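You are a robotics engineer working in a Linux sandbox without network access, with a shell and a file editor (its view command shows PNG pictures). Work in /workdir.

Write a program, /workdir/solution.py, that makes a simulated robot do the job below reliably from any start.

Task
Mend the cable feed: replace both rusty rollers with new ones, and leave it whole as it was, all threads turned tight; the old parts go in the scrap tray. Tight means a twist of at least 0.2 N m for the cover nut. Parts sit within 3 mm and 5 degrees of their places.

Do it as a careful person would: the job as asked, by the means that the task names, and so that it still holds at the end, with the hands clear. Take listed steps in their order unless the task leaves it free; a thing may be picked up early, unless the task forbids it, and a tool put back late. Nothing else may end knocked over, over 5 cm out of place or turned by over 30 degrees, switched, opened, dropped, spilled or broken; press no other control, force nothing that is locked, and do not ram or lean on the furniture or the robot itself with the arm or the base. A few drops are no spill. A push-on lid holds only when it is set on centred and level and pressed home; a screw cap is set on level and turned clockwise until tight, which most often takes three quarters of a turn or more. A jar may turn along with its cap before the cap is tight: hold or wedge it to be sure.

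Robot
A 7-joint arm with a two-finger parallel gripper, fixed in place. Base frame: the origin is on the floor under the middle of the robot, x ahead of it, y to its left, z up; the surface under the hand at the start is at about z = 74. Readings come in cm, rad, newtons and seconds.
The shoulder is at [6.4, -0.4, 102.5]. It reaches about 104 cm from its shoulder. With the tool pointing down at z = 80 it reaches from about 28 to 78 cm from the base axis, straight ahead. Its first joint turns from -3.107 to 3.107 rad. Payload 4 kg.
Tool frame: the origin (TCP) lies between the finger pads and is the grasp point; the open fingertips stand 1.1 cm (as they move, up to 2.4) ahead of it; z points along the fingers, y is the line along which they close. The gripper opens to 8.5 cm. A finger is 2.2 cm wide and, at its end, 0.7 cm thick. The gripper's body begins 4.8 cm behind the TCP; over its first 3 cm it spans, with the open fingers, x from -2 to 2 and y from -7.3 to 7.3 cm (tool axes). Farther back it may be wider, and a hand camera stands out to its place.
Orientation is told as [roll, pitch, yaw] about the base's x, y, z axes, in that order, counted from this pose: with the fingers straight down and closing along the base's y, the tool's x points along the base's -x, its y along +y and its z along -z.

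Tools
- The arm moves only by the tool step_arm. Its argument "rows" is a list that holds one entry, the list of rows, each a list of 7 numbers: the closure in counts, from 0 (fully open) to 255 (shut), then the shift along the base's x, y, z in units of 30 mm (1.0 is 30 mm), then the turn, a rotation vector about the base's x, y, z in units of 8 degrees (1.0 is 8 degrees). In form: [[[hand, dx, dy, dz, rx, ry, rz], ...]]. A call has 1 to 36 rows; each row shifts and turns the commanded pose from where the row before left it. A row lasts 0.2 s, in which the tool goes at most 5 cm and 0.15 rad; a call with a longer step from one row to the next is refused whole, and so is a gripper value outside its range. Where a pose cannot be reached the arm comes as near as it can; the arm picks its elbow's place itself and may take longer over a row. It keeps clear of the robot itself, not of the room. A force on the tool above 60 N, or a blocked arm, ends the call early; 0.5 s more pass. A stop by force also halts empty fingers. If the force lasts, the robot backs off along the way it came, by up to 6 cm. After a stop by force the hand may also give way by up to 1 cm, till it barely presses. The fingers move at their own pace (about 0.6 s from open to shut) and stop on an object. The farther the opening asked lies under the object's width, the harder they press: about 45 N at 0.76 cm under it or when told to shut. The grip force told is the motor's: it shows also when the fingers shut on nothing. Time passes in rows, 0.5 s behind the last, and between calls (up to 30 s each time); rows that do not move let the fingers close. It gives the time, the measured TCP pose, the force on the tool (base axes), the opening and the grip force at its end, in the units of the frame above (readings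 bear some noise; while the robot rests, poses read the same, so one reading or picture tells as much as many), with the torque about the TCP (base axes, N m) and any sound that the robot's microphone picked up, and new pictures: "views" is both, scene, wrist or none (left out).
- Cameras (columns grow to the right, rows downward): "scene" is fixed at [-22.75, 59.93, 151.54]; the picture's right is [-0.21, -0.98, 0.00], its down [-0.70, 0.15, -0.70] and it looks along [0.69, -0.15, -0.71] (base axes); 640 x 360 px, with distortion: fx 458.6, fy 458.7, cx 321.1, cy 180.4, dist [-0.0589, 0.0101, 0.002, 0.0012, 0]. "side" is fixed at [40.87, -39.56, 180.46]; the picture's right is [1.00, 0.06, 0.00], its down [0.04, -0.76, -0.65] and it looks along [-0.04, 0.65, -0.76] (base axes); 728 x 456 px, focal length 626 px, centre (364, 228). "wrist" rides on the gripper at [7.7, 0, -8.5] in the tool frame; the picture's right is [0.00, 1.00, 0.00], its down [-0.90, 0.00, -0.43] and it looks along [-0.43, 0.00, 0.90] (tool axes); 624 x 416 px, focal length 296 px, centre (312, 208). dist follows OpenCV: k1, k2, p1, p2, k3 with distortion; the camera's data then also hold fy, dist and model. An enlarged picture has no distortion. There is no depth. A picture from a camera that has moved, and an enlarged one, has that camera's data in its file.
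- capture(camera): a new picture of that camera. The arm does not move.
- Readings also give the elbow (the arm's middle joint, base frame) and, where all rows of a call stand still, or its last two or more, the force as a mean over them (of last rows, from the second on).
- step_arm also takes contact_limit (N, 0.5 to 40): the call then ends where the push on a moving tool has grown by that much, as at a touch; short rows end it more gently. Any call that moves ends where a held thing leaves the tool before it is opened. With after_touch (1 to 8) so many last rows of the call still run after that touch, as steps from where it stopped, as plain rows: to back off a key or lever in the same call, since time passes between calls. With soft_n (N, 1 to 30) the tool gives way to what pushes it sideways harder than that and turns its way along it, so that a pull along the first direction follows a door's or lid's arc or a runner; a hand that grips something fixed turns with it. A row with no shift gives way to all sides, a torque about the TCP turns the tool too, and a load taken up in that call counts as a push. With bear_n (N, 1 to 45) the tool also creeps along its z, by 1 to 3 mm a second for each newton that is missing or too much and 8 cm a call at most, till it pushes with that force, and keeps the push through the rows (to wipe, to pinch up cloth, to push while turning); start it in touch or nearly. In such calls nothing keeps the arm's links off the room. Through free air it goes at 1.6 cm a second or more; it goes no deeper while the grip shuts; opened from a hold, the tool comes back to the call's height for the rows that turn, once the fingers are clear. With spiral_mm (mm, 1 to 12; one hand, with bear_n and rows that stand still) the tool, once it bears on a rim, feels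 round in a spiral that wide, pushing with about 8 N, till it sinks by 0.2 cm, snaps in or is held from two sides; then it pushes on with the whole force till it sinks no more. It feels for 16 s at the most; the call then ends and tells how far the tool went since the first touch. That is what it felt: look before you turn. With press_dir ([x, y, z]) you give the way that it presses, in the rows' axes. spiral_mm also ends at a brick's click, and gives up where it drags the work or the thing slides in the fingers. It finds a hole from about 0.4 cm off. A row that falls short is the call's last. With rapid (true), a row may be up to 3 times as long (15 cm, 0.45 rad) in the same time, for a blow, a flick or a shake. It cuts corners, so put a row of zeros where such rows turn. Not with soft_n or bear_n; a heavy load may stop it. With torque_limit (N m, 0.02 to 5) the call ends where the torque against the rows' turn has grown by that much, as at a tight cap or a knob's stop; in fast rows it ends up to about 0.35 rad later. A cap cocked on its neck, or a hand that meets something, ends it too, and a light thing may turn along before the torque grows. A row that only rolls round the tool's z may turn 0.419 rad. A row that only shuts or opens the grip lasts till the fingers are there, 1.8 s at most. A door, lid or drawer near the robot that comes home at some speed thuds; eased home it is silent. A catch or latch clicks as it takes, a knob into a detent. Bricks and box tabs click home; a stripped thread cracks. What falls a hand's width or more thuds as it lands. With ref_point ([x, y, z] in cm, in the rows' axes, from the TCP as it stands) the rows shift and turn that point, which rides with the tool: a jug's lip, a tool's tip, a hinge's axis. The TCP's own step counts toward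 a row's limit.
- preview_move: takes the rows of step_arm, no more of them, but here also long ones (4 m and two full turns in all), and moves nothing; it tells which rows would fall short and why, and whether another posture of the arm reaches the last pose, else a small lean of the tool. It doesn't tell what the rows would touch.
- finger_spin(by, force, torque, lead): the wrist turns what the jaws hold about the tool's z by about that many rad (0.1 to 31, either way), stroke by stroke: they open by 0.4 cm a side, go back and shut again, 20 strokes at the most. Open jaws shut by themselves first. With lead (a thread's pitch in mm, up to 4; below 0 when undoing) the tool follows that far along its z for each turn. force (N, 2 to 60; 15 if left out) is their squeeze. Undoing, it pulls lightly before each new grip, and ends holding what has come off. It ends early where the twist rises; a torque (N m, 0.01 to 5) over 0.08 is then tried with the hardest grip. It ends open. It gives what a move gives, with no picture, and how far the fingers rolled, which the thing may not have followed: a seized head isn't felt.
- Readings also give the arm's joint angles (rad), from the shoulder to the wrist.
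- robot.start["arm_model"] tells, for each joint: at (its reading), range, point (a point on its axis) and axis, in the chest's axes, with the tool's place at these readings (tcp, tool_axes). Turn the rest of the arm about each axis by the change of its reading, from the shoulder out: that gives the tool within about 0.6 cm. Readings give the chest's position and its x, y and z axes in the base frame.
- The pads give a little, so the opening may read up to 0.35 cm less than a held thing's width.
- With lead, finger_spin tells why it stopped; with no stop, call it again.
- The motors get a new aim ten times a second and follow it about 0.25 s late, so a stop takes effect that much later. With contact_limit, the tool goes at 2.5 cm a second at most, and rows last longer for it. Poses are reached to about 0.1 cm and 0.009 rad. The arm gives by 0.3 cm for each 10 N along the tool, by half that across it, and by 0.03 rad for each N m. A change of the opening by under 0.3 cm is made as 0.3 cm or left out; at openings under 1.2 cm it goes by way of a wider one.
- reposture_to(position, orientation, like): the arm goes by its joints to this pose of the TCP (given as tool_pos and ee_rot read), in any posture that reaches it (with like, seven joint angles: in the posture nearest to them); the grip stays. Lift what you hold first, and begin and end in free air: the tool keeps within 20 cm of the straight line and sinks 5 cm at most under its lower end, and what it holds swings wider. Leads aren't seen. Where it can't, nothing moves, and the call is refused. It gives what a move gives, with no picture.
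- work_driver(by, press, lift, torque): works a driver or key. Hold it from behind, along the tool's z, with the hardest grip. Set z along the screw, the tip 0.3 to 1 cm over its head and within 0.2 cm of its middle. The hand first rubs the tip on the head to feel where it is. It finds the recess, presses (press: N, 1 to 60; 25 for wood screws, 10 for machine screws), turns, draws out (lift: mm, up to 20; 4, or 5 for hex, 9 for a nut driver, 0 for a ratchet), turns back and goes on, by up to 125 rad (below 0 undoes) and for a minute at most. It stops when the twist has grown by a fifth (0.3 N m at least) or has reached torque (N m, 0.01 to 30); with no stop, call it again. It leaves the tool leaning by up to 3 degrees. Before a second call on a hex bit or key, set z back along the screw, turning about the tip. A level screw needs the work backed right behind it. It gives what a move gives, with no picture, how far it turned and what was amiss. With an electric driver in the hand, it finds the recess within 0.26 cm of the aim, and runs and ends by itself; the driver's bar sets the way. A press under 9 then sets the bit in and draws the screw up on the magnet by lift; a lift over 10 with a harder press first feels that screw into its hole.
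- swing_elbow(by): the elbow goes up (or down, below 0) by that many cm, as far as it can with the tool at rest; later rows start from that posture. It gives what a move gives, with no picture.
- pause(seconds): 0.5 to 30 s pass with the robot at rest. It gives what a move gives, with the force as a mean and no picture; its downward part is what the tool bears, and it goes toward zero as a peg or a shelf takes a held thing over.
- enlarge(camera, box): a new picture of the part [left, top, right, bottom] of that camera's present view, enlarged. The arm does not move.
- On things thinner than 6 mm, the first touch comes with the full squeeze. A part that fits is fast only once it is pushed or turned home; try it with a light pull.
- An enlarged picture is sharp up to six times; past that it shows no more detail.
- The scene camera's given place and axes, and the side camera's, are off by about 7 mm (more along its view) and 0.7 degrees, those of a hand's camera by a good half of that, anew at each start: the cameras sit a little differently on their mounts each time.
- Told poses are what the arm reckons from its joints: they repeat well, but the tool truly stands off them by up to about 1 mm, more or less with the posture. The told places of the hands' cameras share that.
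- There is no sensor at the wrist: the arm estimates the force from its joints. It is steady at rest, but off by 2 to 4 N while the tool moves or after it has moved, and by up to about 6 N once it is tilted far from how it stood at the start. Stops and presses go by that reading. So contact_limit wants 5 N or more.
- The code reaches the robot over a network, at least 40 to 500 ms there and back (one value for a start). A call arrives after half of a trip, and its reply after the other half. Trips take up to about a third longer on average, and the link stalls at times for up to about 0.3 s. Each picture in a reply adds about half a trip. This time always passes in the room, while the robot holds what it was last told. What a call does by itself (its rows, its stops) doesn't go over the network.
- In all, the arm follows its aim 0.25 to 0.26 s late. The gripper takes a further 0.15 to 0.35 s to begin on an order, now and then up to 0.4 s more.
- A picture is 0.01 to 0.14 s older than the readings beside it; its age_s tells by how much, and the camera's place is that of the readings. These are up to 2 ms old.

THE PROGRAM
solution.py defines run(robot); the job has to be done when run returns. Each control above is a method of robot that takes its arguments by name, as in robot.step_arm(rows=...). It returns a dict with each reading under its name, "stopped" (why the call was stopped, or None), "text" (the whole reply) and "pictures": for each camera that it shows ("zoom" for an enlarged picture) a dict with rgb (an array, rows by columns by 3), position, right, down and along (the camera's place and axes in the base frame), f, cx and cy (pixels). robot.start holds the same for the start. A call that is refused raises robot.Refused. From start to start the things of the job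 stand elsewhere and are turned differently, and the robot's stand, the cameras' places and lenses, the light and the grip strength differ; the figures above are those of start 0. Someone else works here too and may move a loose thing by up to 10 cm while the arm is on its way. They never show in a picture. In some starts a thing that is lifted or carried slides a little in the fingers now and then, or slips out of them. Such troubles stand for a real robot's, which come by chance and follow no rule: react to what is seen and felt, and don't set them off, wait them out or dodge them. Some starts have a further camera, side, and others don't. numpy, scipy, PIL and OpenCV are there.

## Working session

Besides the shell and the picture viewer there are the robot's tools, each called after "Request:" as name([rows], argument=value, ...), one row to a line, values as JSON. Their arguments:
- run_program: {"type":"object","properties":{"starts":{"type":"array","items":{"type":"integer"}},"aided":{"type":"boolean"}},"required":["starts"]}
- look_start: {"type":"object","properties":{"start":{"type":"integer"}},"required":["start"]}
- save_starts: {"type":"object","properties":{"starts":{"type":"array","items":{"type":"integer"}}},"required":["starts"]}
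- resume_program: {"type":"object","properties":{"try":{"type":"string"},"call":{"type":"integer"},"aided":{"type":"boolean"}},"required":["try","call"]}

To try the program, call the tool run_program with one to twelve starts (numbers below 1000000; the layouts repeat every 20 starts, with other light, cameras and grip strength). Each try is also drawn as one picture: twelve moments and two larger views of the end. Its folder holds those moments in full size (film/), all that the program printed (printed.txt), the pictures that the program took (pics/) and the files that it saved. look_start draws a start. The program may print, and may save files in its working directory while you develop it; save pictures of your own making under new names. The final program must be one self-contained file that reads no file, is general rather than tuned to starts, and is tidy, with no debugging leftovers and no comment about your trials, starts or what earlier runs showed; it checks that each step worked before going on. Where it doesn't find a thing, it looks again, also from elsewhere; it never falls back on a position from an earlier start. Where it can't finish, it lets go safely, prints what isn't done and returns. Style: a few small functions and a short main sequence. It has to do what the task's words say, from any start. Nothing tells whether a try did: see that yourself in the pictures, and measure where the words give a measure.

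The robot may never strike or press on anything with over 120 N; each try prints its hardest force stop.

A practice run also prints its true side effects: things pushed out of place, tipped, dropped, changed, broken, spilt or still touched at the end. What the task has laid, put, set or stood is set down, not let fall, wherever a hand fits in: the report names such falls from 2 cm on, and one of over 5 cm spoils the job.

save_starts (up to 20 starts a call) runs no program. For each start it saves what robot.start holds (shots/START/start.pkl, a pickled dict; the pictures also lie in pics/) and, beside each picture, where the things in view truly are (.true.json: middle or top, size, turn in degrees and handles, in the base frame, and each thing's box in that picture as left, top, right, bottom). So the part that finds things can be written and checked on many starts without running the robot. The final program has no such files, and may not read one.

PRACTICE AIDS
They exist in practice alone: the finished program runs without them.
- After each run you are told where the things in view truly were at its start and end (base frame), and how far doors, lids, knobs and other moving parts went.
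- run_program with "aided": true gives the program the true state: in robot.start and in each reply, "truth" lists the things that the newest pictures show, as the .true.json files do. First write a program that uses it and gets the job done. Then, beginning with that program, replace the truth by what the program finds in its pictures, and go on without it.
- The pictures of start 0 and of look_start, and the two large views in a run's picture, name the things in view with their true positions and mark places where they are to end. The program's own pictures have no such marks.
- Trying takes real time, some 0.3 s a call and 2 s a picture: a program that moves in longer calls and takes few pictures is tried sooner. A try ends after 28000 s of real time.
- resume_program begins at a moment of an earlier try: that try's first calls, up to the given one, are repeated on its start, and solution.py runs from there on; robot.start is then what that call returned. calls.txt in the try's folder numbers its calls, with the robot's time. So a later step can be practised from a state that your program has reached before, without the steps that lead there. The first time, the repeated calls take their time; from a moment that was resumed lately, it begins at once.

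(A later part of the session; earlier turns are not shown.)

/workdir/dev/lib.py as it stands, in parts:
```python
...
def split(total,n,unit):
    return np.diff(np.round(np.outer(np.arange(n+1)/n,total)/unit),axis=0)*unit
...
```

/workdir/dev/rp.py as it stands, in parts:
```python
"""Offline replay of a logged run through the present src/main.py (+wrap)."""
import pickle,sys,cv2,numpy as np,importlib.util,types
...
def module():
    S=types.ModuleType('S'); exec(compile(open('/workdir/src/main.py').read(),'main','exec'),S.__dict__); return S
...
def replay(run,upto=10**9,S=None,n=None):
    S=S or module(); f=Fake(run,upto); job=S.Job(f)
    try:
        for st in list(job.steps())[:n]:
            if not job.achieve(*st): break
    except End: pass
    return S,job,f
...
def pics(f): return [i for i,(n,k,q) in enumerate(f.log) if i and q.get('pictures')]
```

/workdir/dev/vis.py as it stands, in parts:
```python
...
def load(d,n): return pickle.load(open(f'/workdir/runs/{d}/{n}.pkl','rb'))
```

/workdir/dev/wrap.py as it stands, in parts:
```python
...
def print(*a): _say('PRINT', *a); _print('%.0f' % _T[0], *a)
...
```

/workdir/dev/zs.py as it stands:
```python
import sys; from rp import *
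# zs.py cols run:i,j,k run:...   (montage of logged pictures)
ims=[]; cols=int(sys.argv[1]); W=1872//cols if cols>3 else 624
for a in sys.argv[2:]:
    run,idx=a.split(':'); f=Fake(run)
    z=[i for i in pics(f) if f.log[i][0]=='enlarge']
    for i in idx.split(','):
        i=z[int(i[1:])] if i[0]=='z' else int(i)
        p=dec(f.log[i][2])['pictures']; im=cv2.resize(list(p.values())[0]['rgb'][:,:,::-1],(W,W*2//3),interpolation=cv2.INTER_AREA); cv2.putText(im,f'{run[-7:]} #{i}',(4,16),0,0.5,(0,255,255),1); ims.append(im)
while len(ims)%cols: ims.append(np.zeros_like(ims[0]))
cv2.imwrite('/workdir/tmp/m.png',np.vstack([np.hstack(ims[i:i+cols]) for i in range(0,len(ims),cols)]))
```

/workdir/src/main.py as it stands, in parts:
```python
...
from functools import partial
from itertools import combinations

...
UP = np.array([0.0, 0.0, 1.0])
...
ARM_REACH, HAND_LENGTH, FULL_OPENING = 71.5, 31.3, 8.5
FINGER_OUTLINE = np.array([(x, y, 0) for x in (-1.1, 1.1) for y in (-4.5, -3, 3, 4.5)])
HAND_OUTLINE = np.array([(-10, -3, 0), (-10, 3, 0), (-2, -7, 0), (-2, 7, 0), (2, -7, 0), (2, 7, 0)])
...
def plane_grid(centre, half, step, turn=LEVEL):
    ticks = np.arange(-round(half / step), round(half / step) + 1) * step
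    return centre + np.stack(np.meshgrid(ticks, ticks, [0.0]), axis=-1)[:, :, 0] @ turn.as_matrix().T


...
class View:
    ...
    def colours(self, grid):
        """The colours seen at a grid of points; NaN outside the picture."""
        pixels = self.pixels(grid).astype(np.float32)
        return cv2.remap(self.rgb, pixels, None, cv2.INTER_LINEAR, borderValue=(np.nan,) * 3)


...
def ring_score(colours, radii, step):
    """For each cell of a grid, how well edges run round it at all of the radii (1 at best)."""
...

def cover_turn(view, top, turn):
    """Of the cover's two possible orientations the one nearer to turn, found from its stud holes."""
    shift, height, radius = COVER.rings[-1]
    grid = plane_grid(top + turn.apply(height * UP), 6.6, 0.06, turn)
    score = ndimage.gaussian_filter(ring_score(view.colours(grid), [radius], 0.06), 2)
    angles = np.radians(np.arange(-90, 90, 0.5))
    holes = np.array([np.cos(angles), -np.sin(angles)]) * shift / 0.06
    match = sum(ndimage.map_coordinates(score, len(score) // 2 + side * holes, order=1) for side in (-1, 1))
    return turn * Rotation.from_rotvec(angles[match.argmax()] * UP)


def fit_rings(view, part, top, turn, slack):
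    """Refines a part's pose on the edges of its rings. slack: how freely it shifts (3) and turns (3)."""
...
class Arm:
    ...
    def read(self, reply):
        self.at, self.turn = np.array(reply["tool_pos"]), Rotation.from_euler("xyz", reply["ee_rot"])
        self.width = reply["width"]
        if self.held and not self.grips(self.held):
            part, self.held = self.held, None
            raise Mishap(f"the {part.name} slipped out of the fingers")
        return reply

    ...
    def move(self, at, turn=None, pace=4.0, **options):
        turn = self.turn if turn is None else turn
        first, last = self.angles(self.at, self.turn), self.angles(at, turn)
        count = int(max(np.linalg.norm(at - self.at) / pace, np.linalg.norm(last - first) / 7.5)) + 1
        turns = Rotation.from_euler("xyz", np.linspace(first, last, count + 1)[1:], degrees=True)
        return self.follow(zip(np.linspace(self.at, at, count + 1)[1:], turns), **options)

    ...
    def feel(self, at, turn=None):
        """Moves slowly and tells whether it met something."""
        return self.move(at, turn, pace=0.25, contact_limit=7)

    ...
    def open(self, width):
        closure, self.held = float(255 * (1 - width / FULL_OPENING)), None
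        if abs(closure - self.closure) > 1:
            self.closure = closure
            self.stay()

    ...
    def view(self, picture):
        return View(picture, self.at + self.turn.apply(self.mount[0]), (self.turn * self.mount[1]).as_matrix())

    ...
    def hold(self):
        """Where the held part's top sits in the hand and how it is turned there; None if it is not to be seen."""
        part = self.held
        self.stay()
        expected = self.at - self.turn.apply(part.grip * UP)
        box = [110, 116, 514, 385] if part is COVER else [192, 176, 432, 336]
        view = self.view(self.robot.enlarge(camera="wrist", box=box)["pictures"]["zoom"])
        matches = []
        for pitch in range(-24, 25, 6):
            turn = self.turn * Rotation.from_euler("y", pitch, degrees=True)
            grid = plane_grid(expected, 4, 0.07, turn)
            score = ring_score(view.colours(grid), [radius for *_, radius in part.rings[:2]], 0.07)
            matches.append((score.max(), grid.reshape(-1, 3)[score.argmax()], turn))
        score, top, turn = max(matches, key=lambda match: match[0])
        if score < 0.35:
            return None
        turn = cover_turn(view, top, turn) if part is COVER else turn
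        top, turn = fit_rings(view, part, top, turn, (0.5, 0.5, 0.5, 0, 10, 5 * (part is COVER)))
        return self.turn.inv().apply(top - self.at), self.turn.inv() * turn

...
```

View /workdir/tmp/m.png

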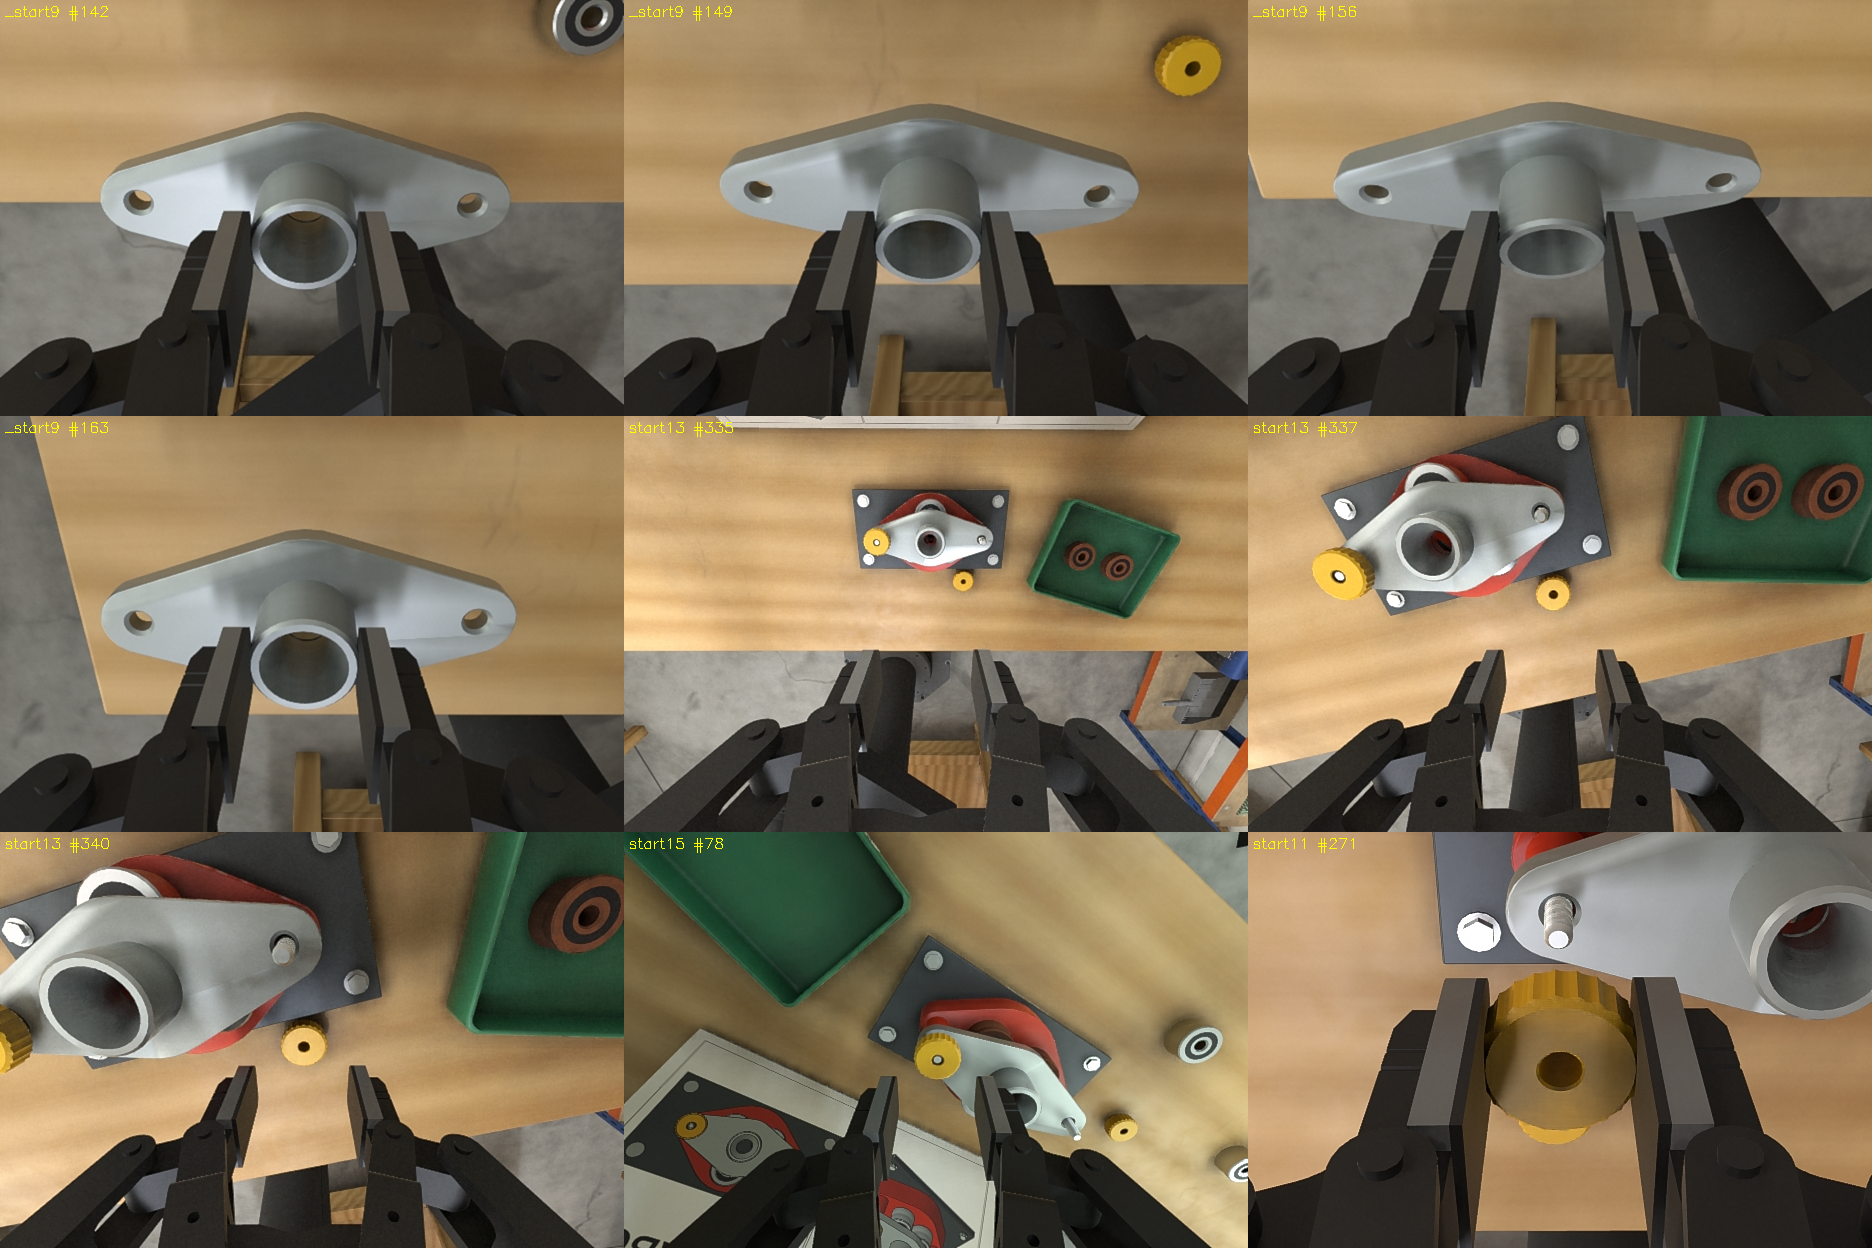

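```bash
cd /workdir/dev && cat > t10.py <<'E'
import sys; from rp import *
S,job,f=replay('015_start9',n=2)
from scipy.spatial.transform import Rotation
arm=job.arm; part=S.COVER; UP=S.UP
ims=[]
for i in (142,149,156,163):
    v=view(job,f,i)
    expected = arm.at - arm.turn.apply(part.grip * UP)
    for pitch in range(-24, 25, 6):
        turn = arm.turn * Rotation.from_euler("y", pitch, degrees=True)
        grid = S.plane_grid(expected, 4, 0.07, turn)
        c=v.colours(grid)
        score = S.ring_score(c, [radius for *_, radius in part.rings[:2]], 0.07)
        top=grid.reshape(-1, 3)[score.argmax()]
        near=np.linalg.norm(grid-expected,axis=2)<0.8
        print(i,pitch,score.max().round(2),arm.turn.inv().apply(top-arm.at).round(2),'near',score[near].max().round(2))
        if pitch==0: ims.append(np.hstack([np.nan_to_num(c)[:,:,::-1].astype(np.uint8),cv2.applyColorMap(np.uint8(np.clip(score,0,1)*255),2)]))
cv2.imwrite('/workdir/tmp/m.png',cv2.resize(np.vstack([np.hstack(ims[:2]),np.hstack(ims[2:])]),None,fx=3,fy=3))
E
python3 t10.py; sed -n 340,378p ../runs/015_start13/log.txt | cut -c1-200
```

```text
142 -24 0.54 [-0.64 -0.14 -0.73] near 0.54
142 -18 0.51 [-0.6  -0.21 -0.64] near 0.51
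142 -12 0.49 [-0.75 -0.14 -0.61] near 0.49
142 -6 0.46 [-0.84 -0.14 -0.54] near 0.45
142 0 0.49 [-1.05 -0.21 -0.45] near 0.42
142 6 0.58 [-1.32 -0.14 -0.31] near 0.31
142 12 0.63 [-1.37 -0.14 -0.16] near 0.26
142 18 0.57 [-1.4  -0.07  0.  ] near 0.27
142 24 0.47 [-1.6   0.07  0.26] near 0.21
149 -24 0.58 [-0.45  0.   -0.65] near 0.58
149 -18 0.54 [-0.47  0.   -0.6 ] near 0.54
149 -12 0.5 [-0.55  0.07 -0.57] near 0.5
149 -6 0.46 [-0.63  0.07 -0.52] near 0.46
149 0 0.47 [-0.7   0.07 -0.45] near 0.47
149 6 0.44 [-0.84  0.07 -0.36] near 0.32
149 12 0.51 [-1.44 -0.42 -0.14] near 0.32
149 18 0.59 [-1.46 -0.14  0.03] near 0.28
149 24 0.54 [-1.53  0.14  0.23] near 0.28
156 -24 0.36 [-0.26  0.07 -0.56] near 0.36
156 -18 0.39 [-0.33  0.14 -0.56] near 0.39
156 -12 0.41 [-0.41  0.07 -0.54] near 0.41
156 -6 0.47 [-0.49  0.07 -0.5 ] near 0.47
156 0 0.5 [-0.56  0.14 -0.45] near 0.5
156 6 0.45 [-0.7   0.14 -0.38] near 0.45
156 12 0.41 [-0.82  0.14 -0.28] near 0.34
156 18 0.37 [-1.07  0.21 -0.1 ] near 0.2
156 24 0.42 [-1.34  0.21  0.15] near 0.28
163 -24 0.51 [-0.51  0.07 -0.68] near 0.51
163 -18 0.51 [-0.53  0.07 -0.62] near 0.51
163 -12 0.46 [-0.62  0.07 -0.58] near 0.46
163 -6 0.52 [-0.91 -0.21 -0.55] near 0.49
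163 0 0.63 [-0.98 -0.14 -0.45] near 0.51
163 6 0.68 [-1.11 -0.14 -0.33] near 0.52
163 12 0.67 [-1.3  -0.14 -0.17] near 0.4
163 18 0.63 [-1.26  0.07 -0.04] near 0.33
163 24 0.48 [-1.66  0.14  0.29] near 0.32
 404.5 #213    . step_a 1  [50.42, 46.66, 78.75] [  -0.1   -0.1 -103.6] F [-0.3, -0.2, 0.8] Mz -0.03 w 4.75 0.0
 406.9 #214    . step_a 9 {'contact_limit': 7} [50.43, 46.71, 76.52] [  -0.1   -0.1 -103.5] F [-1.2, 0.3, 0.3] Mz 0.01 w 4.75 0.0
 408.9 #215    . step_a 1  [50.48, 46.65, 76.47] [   0.     0.3 -103.5] F [-0.4, 0.2, 0.7] Mz -0.08 w 3.12 43.1
 410.9 #216    . step_a 7 {'contact_limit': 12} [50.42, 46.69, 79.18] [   0.     0.3 -103.5] F [-1.1, -0.5, -1.7] Mz -0.17 w 3.12 43.6
 410.9 #216 TRUTH feed roller [50.4, 46.8, 77.5] yaw -160.0 tilt 0 inhand
 412.0 #217    . step_a 2  [50.46, 46.72, 86.98] [  -0.1    0.2 -103.5] F [-0.7, 1.1, -0.3] Mz 0.01 w 0.0 32.9 stopped in row 2: the held thing left the tool; the commanded pose is now the measured on
 412.0 #217 TRUTH feed roller [54.1, 46.5, 74.8] yaw -161.0 tilt 0 
 412.0 #217 PRINT fit a new roller: the new roller slipped out of the fingers
 413.1 #218    . step_a 1  [50.47, 46.72, 86.98] [  -0.1    0.1 -103.5] F [-1.0, 0.6, -0.7] Mz -0.02 w 3.38 0.1
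 414.0 #219    . step_a 1  [50.46, 46.71, 86.87] [  -0.1    0.1 -103.5] F [-0.9, 0.9, -0.4] Mz -0.03 w 3.38 0.0
 414.9 #220    . step_a 2  [47.43, 43.7, 86.9] [   0.     0.3 -103.6] F [-0.8, -0.8, -0.6] Mz -0.04 w 3.38 0.1
 418.1 #221    . step_a 13  [54.23, 35.49, 86.88] [ -0.2  -0.3 165.8] F [0.1, -1.3, -0.8] Mz -0.01 w 3.38 0.1
 418.9 #222    . step_a 1 {'views': 'wrist'} [54.21, 35.5, 86.86] [ -0.2  -0.3 166. ] F [0.2, -1.2, -0.7] Mz 0.0 w 3.38 0.0
 418.9 #222 spot new roller [54.14 35.49 78.97] 0.25 -> ()
 419.9 #223    . step_a 1  [54.21, 35.5, 86.86] [ -0.2  -0.3 166. ] F [0.1, -1.3, -0.7] Mz 0.0 w 4.79 0.0
 422.1 #224    . step_a 8  [54.8, 33.52, 101.92] [   0.5    0.1 -135. ] F [-0.2, -0.5, -0.1] Mz 0.04 w 4.79 0.2
 422.8 #225    . step_a 1 {'views': 'wrist'} [54.81, 33.53, 101.87] [   0.5    0.  -135.2] F [0.2, -0.4, -0.1] Mz 0.04 w 4.79 0.0
 422.8 #225 spot new roller [56.25 34.96 75.57] 45 -> ([57.35 36.26 75.57],[56.35 32.16 75.57],[64.25 32.16 75.57],[54.05 46.46 75.57],[52.05 22.26 75.57])
 422.8 #225 clear_yaw [54.05 46.46 75.57] -> -285.96
 428.5 #226    . step_a 21  [49.39, 41.91, 86.8] [-0.3  0.1 74.4] F [-0.6, -0.9, -0.5] Mz -0.02 w 4.79 0.1
 429.5 #227    . step_a 2  [54.03, 46.47, 86.85] [ 0.1  0.  74. ] F [-1.0, 0.9, -1.7] Mz -0.16 w 4.79 0.1
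 430.3 #228    . step_a 1 {'views': 'wrist'} [54.08, 46.44, 86.92] [ 0.  -0.3 73.9] F [-0.6, -0.6, -0.8] Mz -0.16 w 4.79 0.0
 430.3 #228 spot new roller [54.05 46.46 75.57] 12 -> ([54.15 46.46 75.57],[58.95 35.86 75.57])
 430.3 #228 clear_yaw [54.15 46.46 75.57] -> -136.02
 430.3 #228 standing_pose new roller [54.15 46.46 75.57] -136.02 -> ([54.15 46.52 75.57],-136.02)
 431.5 #229    . step_a 2  [49.42, 41.69, 86.93] [-0.2  0.1 73.9] F [-1.3, 0.6, -0.2] Mz -0.13 w 4.79 0.1
 436.3 #230    . step_a 21  [49.41, 41.87, 86.85] [   0.3   -0.1 -136. ] F [-0.1, -0.2, 0.4] Mz 0.02 w 4.79 0.1
 437.4 #231    . step_a 2  [54.1, 46.58, 86.85] [  -0.2    0.3 -136.1] F [0.1, -0.9, 0.1] Mz -0.05 w 4.79 0.0
 438.4 #232    . step_a 2  [54.22, 46.42, 81.06] [   0.2    0.  -136.2] F [-0.5, -0.8, 0.2] Mz -0.03 w 4.79 0.0
 439.1 #233    . step_a 1 {'views': 'wrist'} [54.19, 46.43, 81.06] [   0.1    0.  -136.1] F [-0.4, -0.5, -0.2] Mz -0.04 w 4.79 0.0
 439.1 #233 spot new roller [54.15 46.52 75.57] 1.50 -> ([54.09 46.46 75.57])
 439.1 #233 standing_pose new roller [54.09 46.46 75.57] -136.02 -> ([54.08 46.43 75.57],-136.02)
 440.2 #234    . step_a 1  [54.05, 46.46, 78.74] [   0.2    0.  -136.1] F [-0.8, 0.3, -2.2] Mz -0.01 w 4.79 0.0
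 442.6 #235    . step_a 9 {'contact_limit': 7} [54.11, 46.45, 76.44] [   0.2    0.  -136.1] F [-0.8, -0.6, 0.6] Mz -0.09 w 4.79 0.0
 444.2 #236    . step_a 1  [54.11, 46.43, 76.49] [  -0.1   -0.3 -135.7] F [-0.2, -0.2, 0.9] Mz -0.02 w 3.19 43.9
 446.2 #237    . step_a 7 {'contact_limit': 12} [54.05, 46.48, 79.21] [  -0.2   -0.3 -135.7] F [0.1, -1.2, -1.2] Mz -0.05 w 3.19 43.7
 446.2 #237 TRUTH feed roller [54.0, 46.5, 77.6] yaw -161.0 tilt 0 inhand
 447.1 #238    . step_a 2  [54.08, 46.4, 86.81] [  -0.1    0.1 -135.8] F [-0.8, -0.7, -2.3] Mz 0.08 w 3.19 44.0
 447.1 #238 TRUTH feed roller [54.1, 46.5, 85.2] yaw -161.0 tilt 0 inhand
```

View /workdir/tmp/m.png

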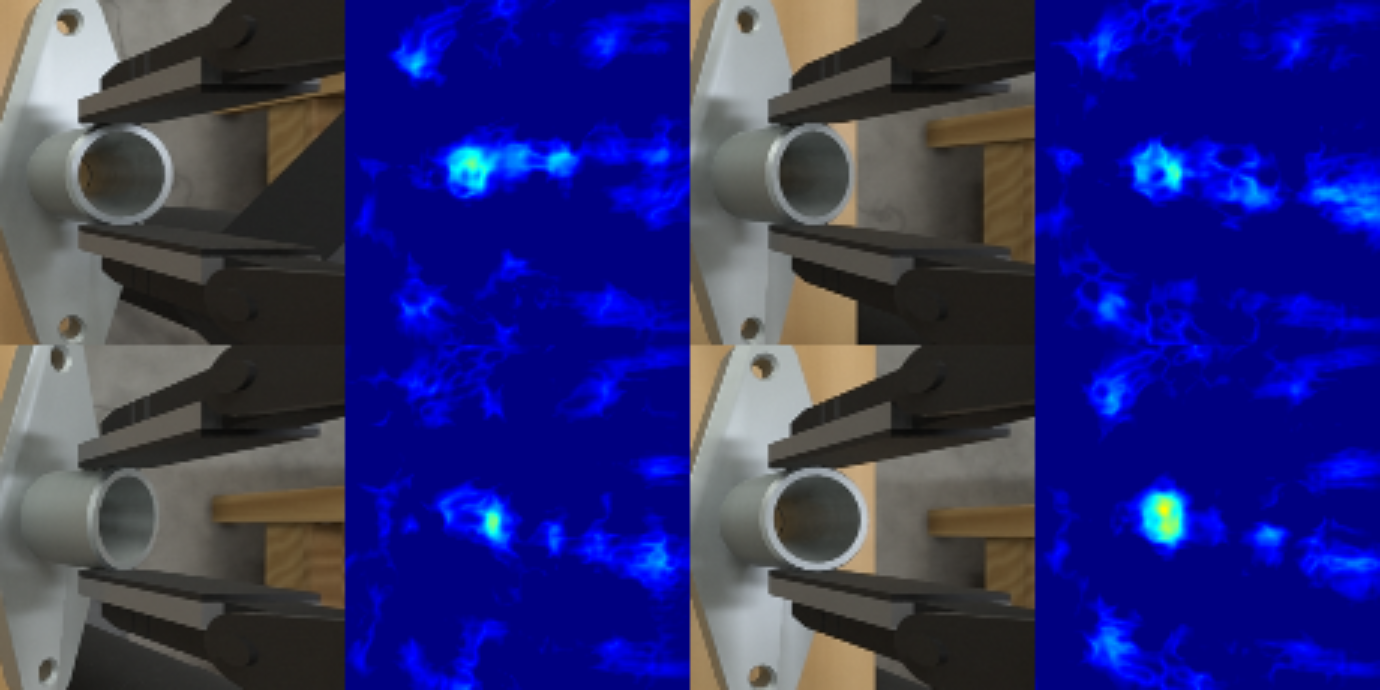

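```bash
cd /workdir/dev && cat > t11.py <<'E'
import sys,pickle,numpy as np
for a in sys.argv[1:]:
    run,name,lo,hi=a.split(':'); log=pickle.load(open(f'/workdir/runs/{run}/log.pkl','rb'))
    for i in range(int(lo),int(hi)):
        n,k,q=log[i]
        if 'tool_pos' in q: print(i,q['time'],q['tool_pos'],np.degrees(q['ee_rot']).round(0),q['width'],[(t['centre'],t['yaw'],t.get('tilt')) for t in q.get('truth',[]) if t['name']==name and np.linalg.norm(np.array(t['centre'])-q['tool_pos'])<18],(q['stopped'] or '')[:30])
    print()
E
grep -n PRINT ../runs/013_start1/log.txt; n=$(grep PRINT ../runs/013_start1/log.txt | head -1 | sed 's/.*#\([0-9]*\).*/\1/'); python3 t11.py "013_start1:feed cover:$((n-4)):$((n+14))" "015_start9:feed cover:136:141" "015_start9:feed cover:160:168" "015_start13:cover nut:114:120"; python3 - <<'E'
import pickle
log=pickle.load(open('/workdir/runs/015_start13/log.pkl','rb'))
print(log[117][2]['text']); print(log[217][2]['text']); print(log[117][2]['truth'][0])
E
```

```text
331: 481.2 #242 PRINT fit the cover: the cover did not come free
540: 870.5 #406 PRINT The feed is mended.
238 472.9 [34.05, 35.85, 81.83] [  -0.    0. -134.] 4.56 [([34.1, 35.8, 75.5], -45.0, 0)] 
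239 474.0 [34.0, 35.8, 79.64] [   0.   -0. -134.] 4.56 [([34.1, 35.8, 75.5], -45.0, 0)] 
240 477.0 [34.03, 35.85, 77.33] [   0.   -0. -134.] 4.56 [([34.1, 35.8, 75.5], -45.0, 0)] 
241 478.8 [34.0, 35.85, 77.32] [   0.   -0. -134.] 3.0 [([34.0, 35.8, 75.5], -45.0, 0)] 
242 481.2 [34.06, 35.83, 80.45] [   0.   -0. -134.] 0.0 [([34.1, 35.9, 75.5], -45.0, 0)] stopped in row 8: the held thi
243 482.8 [34.06, 35.83, 80.44] [   0.   -0. -134.] 3.41 [([34.1, 35.9, 75.5], -45.0, 0)] 
244 484.0 [34.03, 35.88, 86.96] [   0.   -0. -134.] 3.41 [([34.1, 35.9, 75.5], -45.0, 0)] 
245 484.9 [34.16, 35.77, 86.86] [   0.   -0. -134.] 3.41 [([34.1, 35.9, 75.5], -45.0, 0)] 
246 486.3 [45.63, 38.63, 86.96] [  -1.    0. -135.] 3.41 [([34.1, 35.9, 75.5], -45.0, 0)] 
247 487.2 [45.55, 38.62, 86.93] [  -0.    0. -135.] 3.41 [([34.1, 35.9, 75.5], -45.0, 0)] 
248 488.7 [45.55, 38.62, 86.94] [  -0.    0. -135.] 4.61 [([34.1, 35.9, 75.5], -45.0, 0)] 
249 490.4 [44.17, 37.22, 101.95] [   0.    0. -135.] 4.61 [] 
250 491.3 [44.18, 37.2, 101.9] [   0.   -0. -135.] 4.61 [] 
251 493.9 [34.21, 35.82, 86.89] [   0.   -0. -135.] 4.61 [([34.1, 35.9, 75.5], -45.0, 0)] 
252 494.9 [34.24, 35.83, 86.93] [   0.   -0. -135.] 4.61 [([34.1, 35.9, 75.5], -45.0, 0)] 
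253 496.1 [34.02, 36.0, 86.88] [   0.   -0. -135.] 4.61 [([34.1, 35.9, 75.5], -45.0, 0)] 
254 497.3 [34.08, 35.9, 81.84] [   0.    0. -135.] 4.61 [([30.1, 39.1, 75.5], -45.0, 0)] 
255 498.2 [34.07, 35.87, 81.84] [   0.    0. -135.] 4.61 [([30.1, 39.1, 75.5], -45.0, 0)] 

136 290.7 [42.17, 34.98, 82.69] [  -0.    0. -135.] 4.39 [([42.1, 35.0, 80.9], -45.0, 0)] 
137 292.5 [42.18, 34.99, 82.71] [  -0.    0. -135.] 3.0 [([42.1, 35.0, 80.9], -45.0, 0)] 
138 294.7 [42.16, 34.97, 85.79] [  -0.    0. -135.] 3.0 [([42.1, 34.9, 82.3], -45.0, 0)] 
139 295.6 [42.17, 34.98, 86.94] [  -0.   -0. -135.] 3.0 [([42.1, 34.9, 83.5], -45.0, 1)] 
140 297.3 [21.67, 39.34, 86.87] [   0.    0. -135.] 3.0 [([21.6, 39.3, 83.4], -45.0, 1)] 

160 321.6 [9.96, 50.41, 86.95] [ -0.  -0. -61.] 3.0 [([10.0, 50.4, 83.7], 30.0, 1)] 
161 324.3 [12.18, 58.57, 86.81] [   0.   -0. -135.] 3.0 [([12.2, 58.5, 83.5], -44.0, 1)] 
162 325.1 [12.18, 58.55, 86.81] [   0.   -0. -135.] 3.0 [([12.2, 58.5, 83.5], -44.0, 1)] 
164 326.9 [11.58, 58.64, 82.91] [  -0.   -3. -164.] 0.0 [([9.7, 57.5, 75.5], -54.0, 0)] stopped in row 5: the held thi
165 327.7 [11.6, 58.63, 86.85] [  -0.    0. -164.] 0.0 [([9.7, 57.5, 75.5], -54.0, 0)] 
166 330.2 [42.13, 34.95, 86.94] [  -0.   -0. -135.] 0.0 [] 
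167 331.0 [42.08, 34.99, 86.9] [   0.   -0. -135.] 0.0 [] 

114 274.3 [59.94, 31.28, 83.5] [  0.  -0. -10.] 2.47 [([45.5, 31.8, 74.7], -106.0, 0), ([59.9, 31.3, 81.6], 36.0, 0)] 
115 275.8 [59.94, 31.23, 85.22] [  0.  -0. -10.] 2.47 [([45.5, 31.8, 74.7], -106.0, 0), ([59.9, 31.3, 83.3], 36.0, 0)] 
116 276.6 [59.91, 31.3, 86.82] [ -0.   0. -10.] 2.47 [([59.8, 31.3, 84.9], 36.0, 1)] 
117 281.1 [53.02, 24.14, 86.85] [   0.   -0. -153.] 0.0 [([45.5, 31.8, 74.7], -106.0, 0), ([55.4, 27.5, 75.0], -104.0, 22)] stopped in row 20: the held th
118 282.5 [53.02, 24.14, 86.85] [   0.   -0. -153.] 3.38 [([45.5, 31.8, 74.7], -106.0, 0), ([54.9, 27.9, 74.7], -105.0, 0)] 
119 283.3 [53.02, 24.14, 86.85] [   0.   -0. -153.] 3.38 [([45.5, 31.8, 74.7], -106.0, 0), ([54.9, 27.9, 74.7], -105.0, 0)] 

time: 281.1
tool_pos: [53.02, 24.14, 86.85]
ee_rot: [0.002, -0.005, -2.667]
force: [-0.8, -0.1, -0.3]
moment: [0.11, 0.05, -0.01]
width: 0.0
finger_force: 33.5
joint angles: [0.115, 0.789, -0.646, 1.445, 0.506, 1.084, -0.386]
elbow: [35.49, 2.8, 132.39]
joints allow a turn about the tool's z of: [3.84, -3.84]
chest position: [0.02, 0.01, 102.47]
chest axes: [[1.0, 0.0, 0.0], [0.0, 1.0, 0.0], [0.0, 0.0, 1.0]]
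heard: thud
stopped in row 20: the held thing left the tool; the commanded pose is now the measured one
time: 412.0
tool_pos: [50.46, 46.72, 86.98]
ee_rot: [-0.002, 0.003, -1.806]
force: [-0.7, 1.1, -0.3]
moment: [-0.2, -0.07, 0.01]
width: 0.0
finger_force: 32.9
joint angles: [0.532, 1.08, -0.822, 0.885, 0.71, 1.401, 0.19]
elbow: [38.11, 18.11, 122.7]
joints allow a turn about the tool's z of: [3.665, -2.967]
chest position: [0.02, 0.01, 102.47]
chest axes: [[1.0, 0.0, 0.0], [0.0, 1.0, 0.0], [0.0, 0.0, 1.0]]
stopped in row 2: the held thing left the tool; the commanded pose is now the measured one
{'name': 'feed roller', 'centre': [36.3, 44.0, 74.8], 'size': [3.2, 3.2, 1.7], 'yaw': 152.0, 'tilt': 0, 'foot_top_z': [74.0, 75.7]}
```

```bash
cd /workdir/dev && python3 - <<'E'
import pickle
log=pickle.load(open('/workdir/runs/015_start13/log.pkl','rb'))
for t in log[117][2]['truth']: print(t)
E
python3 zs.py 2 015_start13:222,225,148 015_start9:249; grep -n "views" ../runs/015_start13/log.txt | sed -n 18,34p | cut -c1-120
```

```text
{'name': 'feed roller', 'centre': [36.3, 44.0, 74.8], 'size': [3.2, 3.2, 1.7], 'yaw': 152.0, 'tilt': 0, 'foot_top_z': [74.0, 75.7]}
{'name': 'feed roller', 'centre': [50.4, 46.8, 74.8], 'size': [3.2, 3.2, 1.7], 'yaw': -161.0, 'tilt': 0, 'foot_top_z': [74.0, 75.7]}
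{'name': 'feed cover', 'centre': [56.2, 35.0, 80.9], 'size': [12.8, 5.6, 3.0], 'yaw': -45.0, 'tilt': 0, 'foot_top_z': [79.4, 82.4]}
{'name': 'cover nut', 'centre': [45.5, 31.8, 74.7], 'size': [2.5, 2.5, 1.5], 'yaw': -106.0, 'tilt': 0, 'foot_top_z': [74.0, 75.5]}
{'name': 'cover nut', 'centre': [55.4, 27.5, 75.0], 'size': [2.5, 2.5, 1.5], 'yaw': -104.0, 'tilt': 22, 'foot_top_z': [73.7, 76.3]}
{'name': 'rusty roller', 'centre': [54.1, 35.6, 78.2], 'size': [3.2, 3.2, 1.7], 'yaw': -45.0, 'tilt': 0, 'foot_top_z': [77.4, 79.1]}
{'name': 'rusty roller', 'centre': [56.8, 32.9, 78.2], 'size': [3.2, 3.2, 1.7], 'yaw': -45.0, 'tilt': 0, 'foot_top_z': [77.4, 79.1]}
{'name': 'scrap', 'top': [68.2, 18.2, 74.4], 'size': [13.4, 10.4], 'yaw': -62.0}
{'name': 'scrap tray', 'centre': [68.2, 18.2, 75.4], 'size': [14.0, 11.0, 2.8], 'yaw': -62.0, 'tilt': 0, 'foot_top_z': [74.0, 76.8]}
{'name': 'leaflet', 'centre': [70.3, 49.1, 87.3], 'size': [42.0, 19.3, 26.5], 'yaw': -45.0, 'tilt': 0, 'foot_top_z': [74.0, 100.5]}
213: 307.7 #140    . step_a 1 {'views': 'wrist'} [56.26, 34.97, 86.83] [   0.1   -0.2 -135. ] F [-0.1, -0.3, 0.6] Mz -0.
217: 309.3 #142    . step_a 1 {'views': 'wrist'} [54.14, 32.8, 86.89] [  -0.3    0.2 -135. ] F [-0.3, -0.3, -0.7] Mz 0.0
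223: 312.4 #144    . step_a 1 {'views': 'wrist'} [56.86, 32.88, 86.9] [ -0.1   0.  -75.7] F [-1.1, -0.6, 1.2] Mz -0.04 w
235: 326.8 #152    . step_a 1 {'views': 'wrist'} [66.28, 21.71, 93.82] [  0.1   0.  117.6] F [-1.1, 0.2, -0.6] Mz 0.0 w 
252: 337.7 #162    . step_a 1 {'views': 'wrist'} [66.28, 21.69, 93.94] [  0.1   0.1 118.2] F [-0.6, -1.0, -1.0] Mz 0.03 
257: 340.6 #164    . step_a 1 {'views': 'wrist'} [54.19, 35.51, 86.83] [  0.    0.  166.1] F [-1.8, -1.5, -0.7] Mz -0.07
268: 352.1 #172    . step_a 1 {'views': 'wrist'} [66.34, 21.66, 93.82] [  0.    0.1 118.5] F [0.0, 0.2, -1.3] Mz -0.09 w
285: 363.1 #182    . step_a 1 {'views': 'wrist'} [66.34, 21.7, 93.8] [ -0.1  -0.1 118.5] F [-1.5, -0.2, -0.1] Mz -0.01 w
292: 369.6 #185    . step_a 1 {'views': 'wrist'} [36.28, 43.95, 86.97] [   0.1    0.1 -165. ] F [0.1, -0.9, -0.7] Mz -0.
298: 373.3 #188    . step_a 1 {'views': 'wrist'} [36.27, 43.91, 81.03] [   0.    -0.1 -124.8] F [-0.5, -0.6, 0.4] Mz -0.
322: 393.7 #203    . step_a 1 {'views': 'wrist'} [56.82, 32.87, 86.88] [ -0.3   0.1 -75.6] F [-0.8, -0.6, -1.7] Mz -0.08
329: 398.2 #207    . step_a 1 {'views': 'wrist'} [50.43, 46.64, 86.87] [  0.    0.1 -83.5] F [-1.8, -0.9, -0.2] Mz -0.07
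337: 403.5 #212    . step_a 1 {'views': 'wrist'} [50.46, 46.67, 80.99] [   0.3   -0.1 -103.5] F [-1.0, 0.4, 0.0] Mz 0.03
352: 418.9 #222    . step_a 1 {'views': 'wrist'} [54.21, 35.5, 86.86] [ -0.2  -0.3 166. ] F [0.2, -1.2, -0.7] Mz 0.0 w 3
356: 422.8 #225    . step_a 1 {'views': 'wrist'} [54.81, 33.53, 101.87] [   0.5    0.  -135.2] F [0.2, -0.4, -0.1] Mz 0.
361: 430.3 #228    . step_a 1 {'views': 'wrist'} [54.08, 46.44, 86.92] [ 0.  -0.3 73.9] F [-0.6, -0.6, -0.8] Mz -0.16 w 
369: 439.1 #233    . step_a 1 {'views': 'wrist'} [54.19, 46.43, 81.06] [   0.1    0.  -136.1] F [-0.4, -0.5, -0.2] Mz -0Traceback (most recent call last):
  File "/workdir/dev/zs.py", line 9, in <module>
    p=dec(f.log[i][2])['pictures']; im=cv2.resize(list(p.values())[0]['rgb'][:,:,::-1],(W,W*2//3),interpolation=cv2.INTER_AREA); cv2.putText(im,f'{run[-7:]} #{i}',(4,16),0,0.5,(0,255,255),1); ims.append(im)
                                                  ~~~~~~~~~~~~~~~~^^^
IndexError: list index out of range
```

```bash
cd /workdir && cp src/main.py src/main_v1.py && python3 - <<'E'
s=open('src/main.py').read()
def rep(a,b,n=1):
    global s
    assert s.count(a)==n,(a,s.count(a)); s=s.replace(a,b)
rep("from itertools import combinations","from itertools import combinations, product")
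rep("for y in (-4.5, -3, 3, 4.5)])","for y in (-4.5, -3, -1.5, 1.5, 3, 4.5)])")
# general matcher
rep('''def cover_turn(view, top, turn):''','''def best_match(view, part, middles, turns, step):
    """Tries planes through each middle at each turn. Returns the best score for the part's top, its place and turn."""
    matches = []
    for middle, turn in product(middles, turns):
        grid = plane_grid(middle, 3.3, step, turn)
        score = ring_score(view.colours(grid), [radius for *_, radius in part.rings[:2]], step)
        matches.append((score.max(), grid.reshape(-1, 3)[score.argmax()], turn))
    return max(matches, key=lambda match: match[0])


def cover_turn(view, top, turn):''')
rep('''        expected = self.at - self.turn.apply(part.grip * UP)
''','''        middles = self.at - self.turn.apply(np.outer(part.grip + np.arange(-0.5, 2.1, 0.5), UP))
        turns = self.turn * Rotation.from_euler("y", np.arange(-36, 37, 6)[:, None], degrees=True)
''')
rep('''        matches = []
        for pitch in range(-24, 25, 6):
            turn = self.turn * Rotation.from_euler("y", pitch, degrees=True)
            grid = plane_grid(expected, 4, 0.07, turn)
            score = ring_score(view.colours(grid), [radius for *_, radius in part.rings[:2]], 0.07)
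            matches.append((score.max(), grid.reshape(-1, 3)[score.argmax()], turn))
        score, top, turn = max(matches, key=lambda match: match[0])
        if score < 0.35:''','''        score, top, turn = best_match(view, part, middles, turns, 0.06)
        if score < 0.35:''')
rep('''        """Moves slowly and tells whether it met something."""
        return self.move(at, turn, pace=0.25, contact_limit=7)''','''        """Moves slowly and tells whether it met something. The force reading is rough, so it takes two stops."""
        return all(self.move(at, turn, pace=0.25, contact_limit=7) for _ in range(2))''')
open('src/main.py','w').write(s)
E
cd dev && cat > t12.py <<'E'
import sys,glob; from rp import *
from multiprocessing import Pool
from scipy.spatial.transform import Rotation
def one(run):
    S=module(); old=types.ModuleType('S'); exec(open('/workdir/src/main_v1.py').read(),old.__dict__)
    _,job,f=replay(run,n=1,S=old); out=[]
    for i in pics(f):
        if f.log[i][0]!='enlarge': continue
        v=view(job,f,i); arm=job.arm
        tr=[t for t in f.log[i-1][2].get('truth',[])+f.log[i][2].get('truth',[]) if 'centre' in t and np.linalg.norm(np.array(t['centre'])-arm.at)<4.2]
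        part=S.NUT if arm.width<2.7 else S.COVER if f.log[i][1]['box'][0]==110 else S.ROLLER
        middles = arm.at - arm.turn.apply(np.outer(part.grip + np.arange(-0.5, 2.1, 0.5), S.UP))
        turns = arm.turn * Rotation.from_euler("y", np.arange(-36, 37, 6)[:, None], degrees=True)
        sc,top,turn=S.best_match(v,part,middles,turns,0.06)
        c=(arm.turn.inv().apply(top-arm.at).round(2),(arm.turn.inv()*turn).as_euler('xyz',degrees=True)[1].round())
        turn = S.cover_turn(v, top, turn) if part is S.COVER else turn
        top, turn = S.fit_rings(v, part, top, turn, (0.5, 0.5, 0.5, 0, 10, 5 * (part is S.COVER)))
        out.append((run,i,part.name,round(float(sc),2),c,arm.turn.inv().apply(top-arm.at).round(2),(arm.turn.inv()*turn).as_euler('xyz',degrees=True).round(1),(round(tr[0]['centre'][2]+part.height/2-arm.at[2],2),tr[0]['tilt']) if tr else None))
    return out
if __name__=='__main__':
    runs=[r.split('/')[-1] for r in sorted(glob.glob('/workdir/runs/01[35]_*'))]
    res=sum(Pool(8).map(one,runs),[])
    for n in ('nut','new roller','cover'):
        sc=np.array([r[3] for r in res if r[2]==n]); print(n,len(sc),np.percentile(sc,[0,5,25,50,100]))
    for r in res:
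        if r[3]<0.6 or r[7] is None or abs(r[5][2]-r[7][0])>0.25 or abs(abs(r[6][1])-r[7][1])>2.5 or r[7][1]>3 or r[7][0]<-1.5 or abs(r[6][2])>3: print(*r)
E
nproc; time python3 t12.py
```

```text
2
find the feed: it found no way there; nothing moved
nut 64 [0.55   0.61   0.6575 0.68   0.94  ]
new roller 64 [0.86   0.89   0.9175 0.95   0.99  ]
cover 35 [0.68  0.77  0.795 0.82  0.92 ]
013_start1 137 cover 0.84 (array([ 0.41, -0.  , -0.86]), np.float64(-12.0)) [ 0.17  0.04 -0.6 ] [ -0.8 -11.2   3.6] (np.float64(-0.28), 0)
013_start2 139 cover 0.77 (array([ 1.06, -0.24, -1.73]), np.float64(-12.0)) [ 1.25 -0.24 -1.94] [  4.2 -10.4 -20.7] (np.float64(-0.37), 0)
013_start2 267 nut 0.68 (array([ 0.83,  0.  , -2.17]), np.float64(-30.0)) [-0.09 -0.02 -1.14] [  0.  -68.7  -0. ] (np.float64(-1.13), 0)
013_start2 331 nut 0.55 (array([ 1.26,  0.06, -2.74]), np.float64(-18.0)) [ 0.02 -0.03 -1.15] [ 0.  -1.1 -0. ] (np.float64(-1.11), 1)
013_start3 248 cover 0.81 (array([ 0.29, -0.  , -0.89]), np.float64(-12.0)) [ 0.02  0.05 -0.56] [ -0.8 -12.    3.7] (np.float64(-0.41), 0)
013_start4 246 cover 0.78 (array([ 0.3 , -0.06, -0.92]), np.float64(-6.0)) [ 0.44 -0.07 -0.97] [-3.6 -1.7 36. ] (np.float64(-0.47), 0)
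013_start4 267 nut 0.67 (array([ 1.02,  0.06, -2.41]), np.float64(-36.0)) [-0.14  0.01 -1.01] [ -0.  -68.9   0. ] (np.float64(-1.14), 1)
015_start11 250 cover 0.79 (array([-0.  ,  0.  , -0.45]), np.float64(-6.0)) [-0.09 -0.02 -0.35] [ 0.  -3.6 -0.1] (np.float64(-0.45), 0)
015_start12 239 cover 0.78 (array([ 0.23, -0.  , -0.9 ]), np.float64(-12.0)) [ 0.21  0.02 -0.88] [-9.8 -6.6 55. ] (np.float64(-0.4), 0)
015_start13 131 cover 0.82 (array([ 0.29,  0.  , -0.89]), np.float64(-12.0)) [ 0.04  0.03 -0.65] [ -0.8 -11.9   3.8] (np.float64(-0.34), 0)
015_start13 263 cover 0.82 (array([ 0.42, -0.  , -0.95]), np.float64(0.0)) [ 0.12 -0.   -0.71] [ 0.  -4.3 24.2] (np.float64(-0.34), 0)
015_start14 136 cover 0.86 (array([ 0.  ,  0.  , -0.45]), np.float64(-6.0)) [-0.18 -0.   -0.26] [ 0.  -3.3 -0. ] (np.float64(-0.41), 0)
015_start14 247 cover 0.77 (array([ 0.36,  0.  , -0.91]), np.float64(-6.0)) [ 0.24 -0.03 -0.77] [  2.8  -3.7 -28.4] (np.float64(-0.45), 0)
015_start15 151 cover 0.91 (array([-0.06, -0.  , -0.46]), np.float64(-6.0)) [-0.14  0.   -0.38] [-0.  -3.4  0.1] (np.float64(-0.53), 0)
015_start15 258 cover 0.81 (array([ 0.23, -0.  , -0.9 ]), np.float64(-12.0)) [ 0.03  0.05 -0.67] [ -0.8 -12.    3.7] (np.float64(-0.38), 1)
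015_start16 135 cover 0.8 (array([ 0.36,  0.  , -0.91]), np.float64(-6.0)) [-0.01  0.01 -0.55] [ 0.2 -6.9 -1.7] (np.float64(-0.48), 0)
015_start19 161 new roller 0.93 (array([ 0.18, -0.  , -0.95]), np.float64(0.0)) [ 0.19  0.01 -0.96] [-0.  -0.1  0. ] (np.float64(-1.02), 4)
015_start21 141 cover 0.85 (array([ 0.35,  0.  , -0.88]), np.float64(-12.0)) [-0.04  0.01 -0.47] [ -0.7 -11.1   3.2] (np.float64(-0.33), 0)
015_start21 250 cover 0.77 (array([ 0.29,  0.  , -0.89]), np.float64(-12.0)) [ 0.06  0.03 -0.66] [-1.  -9.8  4.8] (np.float64(-0.38), 0)
015_start7 141 cover 0.78 (array([-0.12, -0.  , -0.46]), np.float64(-6.0)) [-0.24  0.   -0.35] [ 0.  -3.5 -0.2] (np.float64(-0.42), 0)
015_start7 248 cover 0.82 (array([ 0.3 , -0.06, -0.92]), np.float64(-6.0)) [ 0.22  0.03 -0.75] [-5.6  0.7 68.6] (np.float64(-0.41), 0)
015_start9 142 cover 0.83 (array([ 0.48,  0.  , -2.45]), np.float64(0.0)) [ 0.03  0.01 -2.  ] [ 0.  -0.9 -0.5] (np.float64(-1.95), 1)
015_start9 149 cover 0.81 (array([ 0.36, -0.  , -2.49]), np.float64(6.0)) [ 0.06  0.   -1.9 ] [-0.1 10.9 -0.9] (np.float64(-1.92), 12)
015_start9 156 cover 0.68 (array([ 0.74, -0.  , -2.69]), np.float64(18.0)) [ 0.7   0.1  -2.65] [ 1.5 19.   5. ] (np.float64(-1.83), 21)
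015_start9 163 cover 0.87 (array([ 0.18,  0.  , -1.95]), np.float64(0.0)) [ 0.07  0.01 -1.87] [0.  0.  0.5] (np.float64(-1.81), 1)
015_start9 272 cover 0.8 (array([-0.18,  0.  , -0.47]), np.float64(-6.0)) [-0.26 -0.01 -0.36] [-0.1 -3.7  0.9] (np.float64(-0.39), 1)
real	2m5.656s
user	3m10.024s
sys	0m4.225s
```

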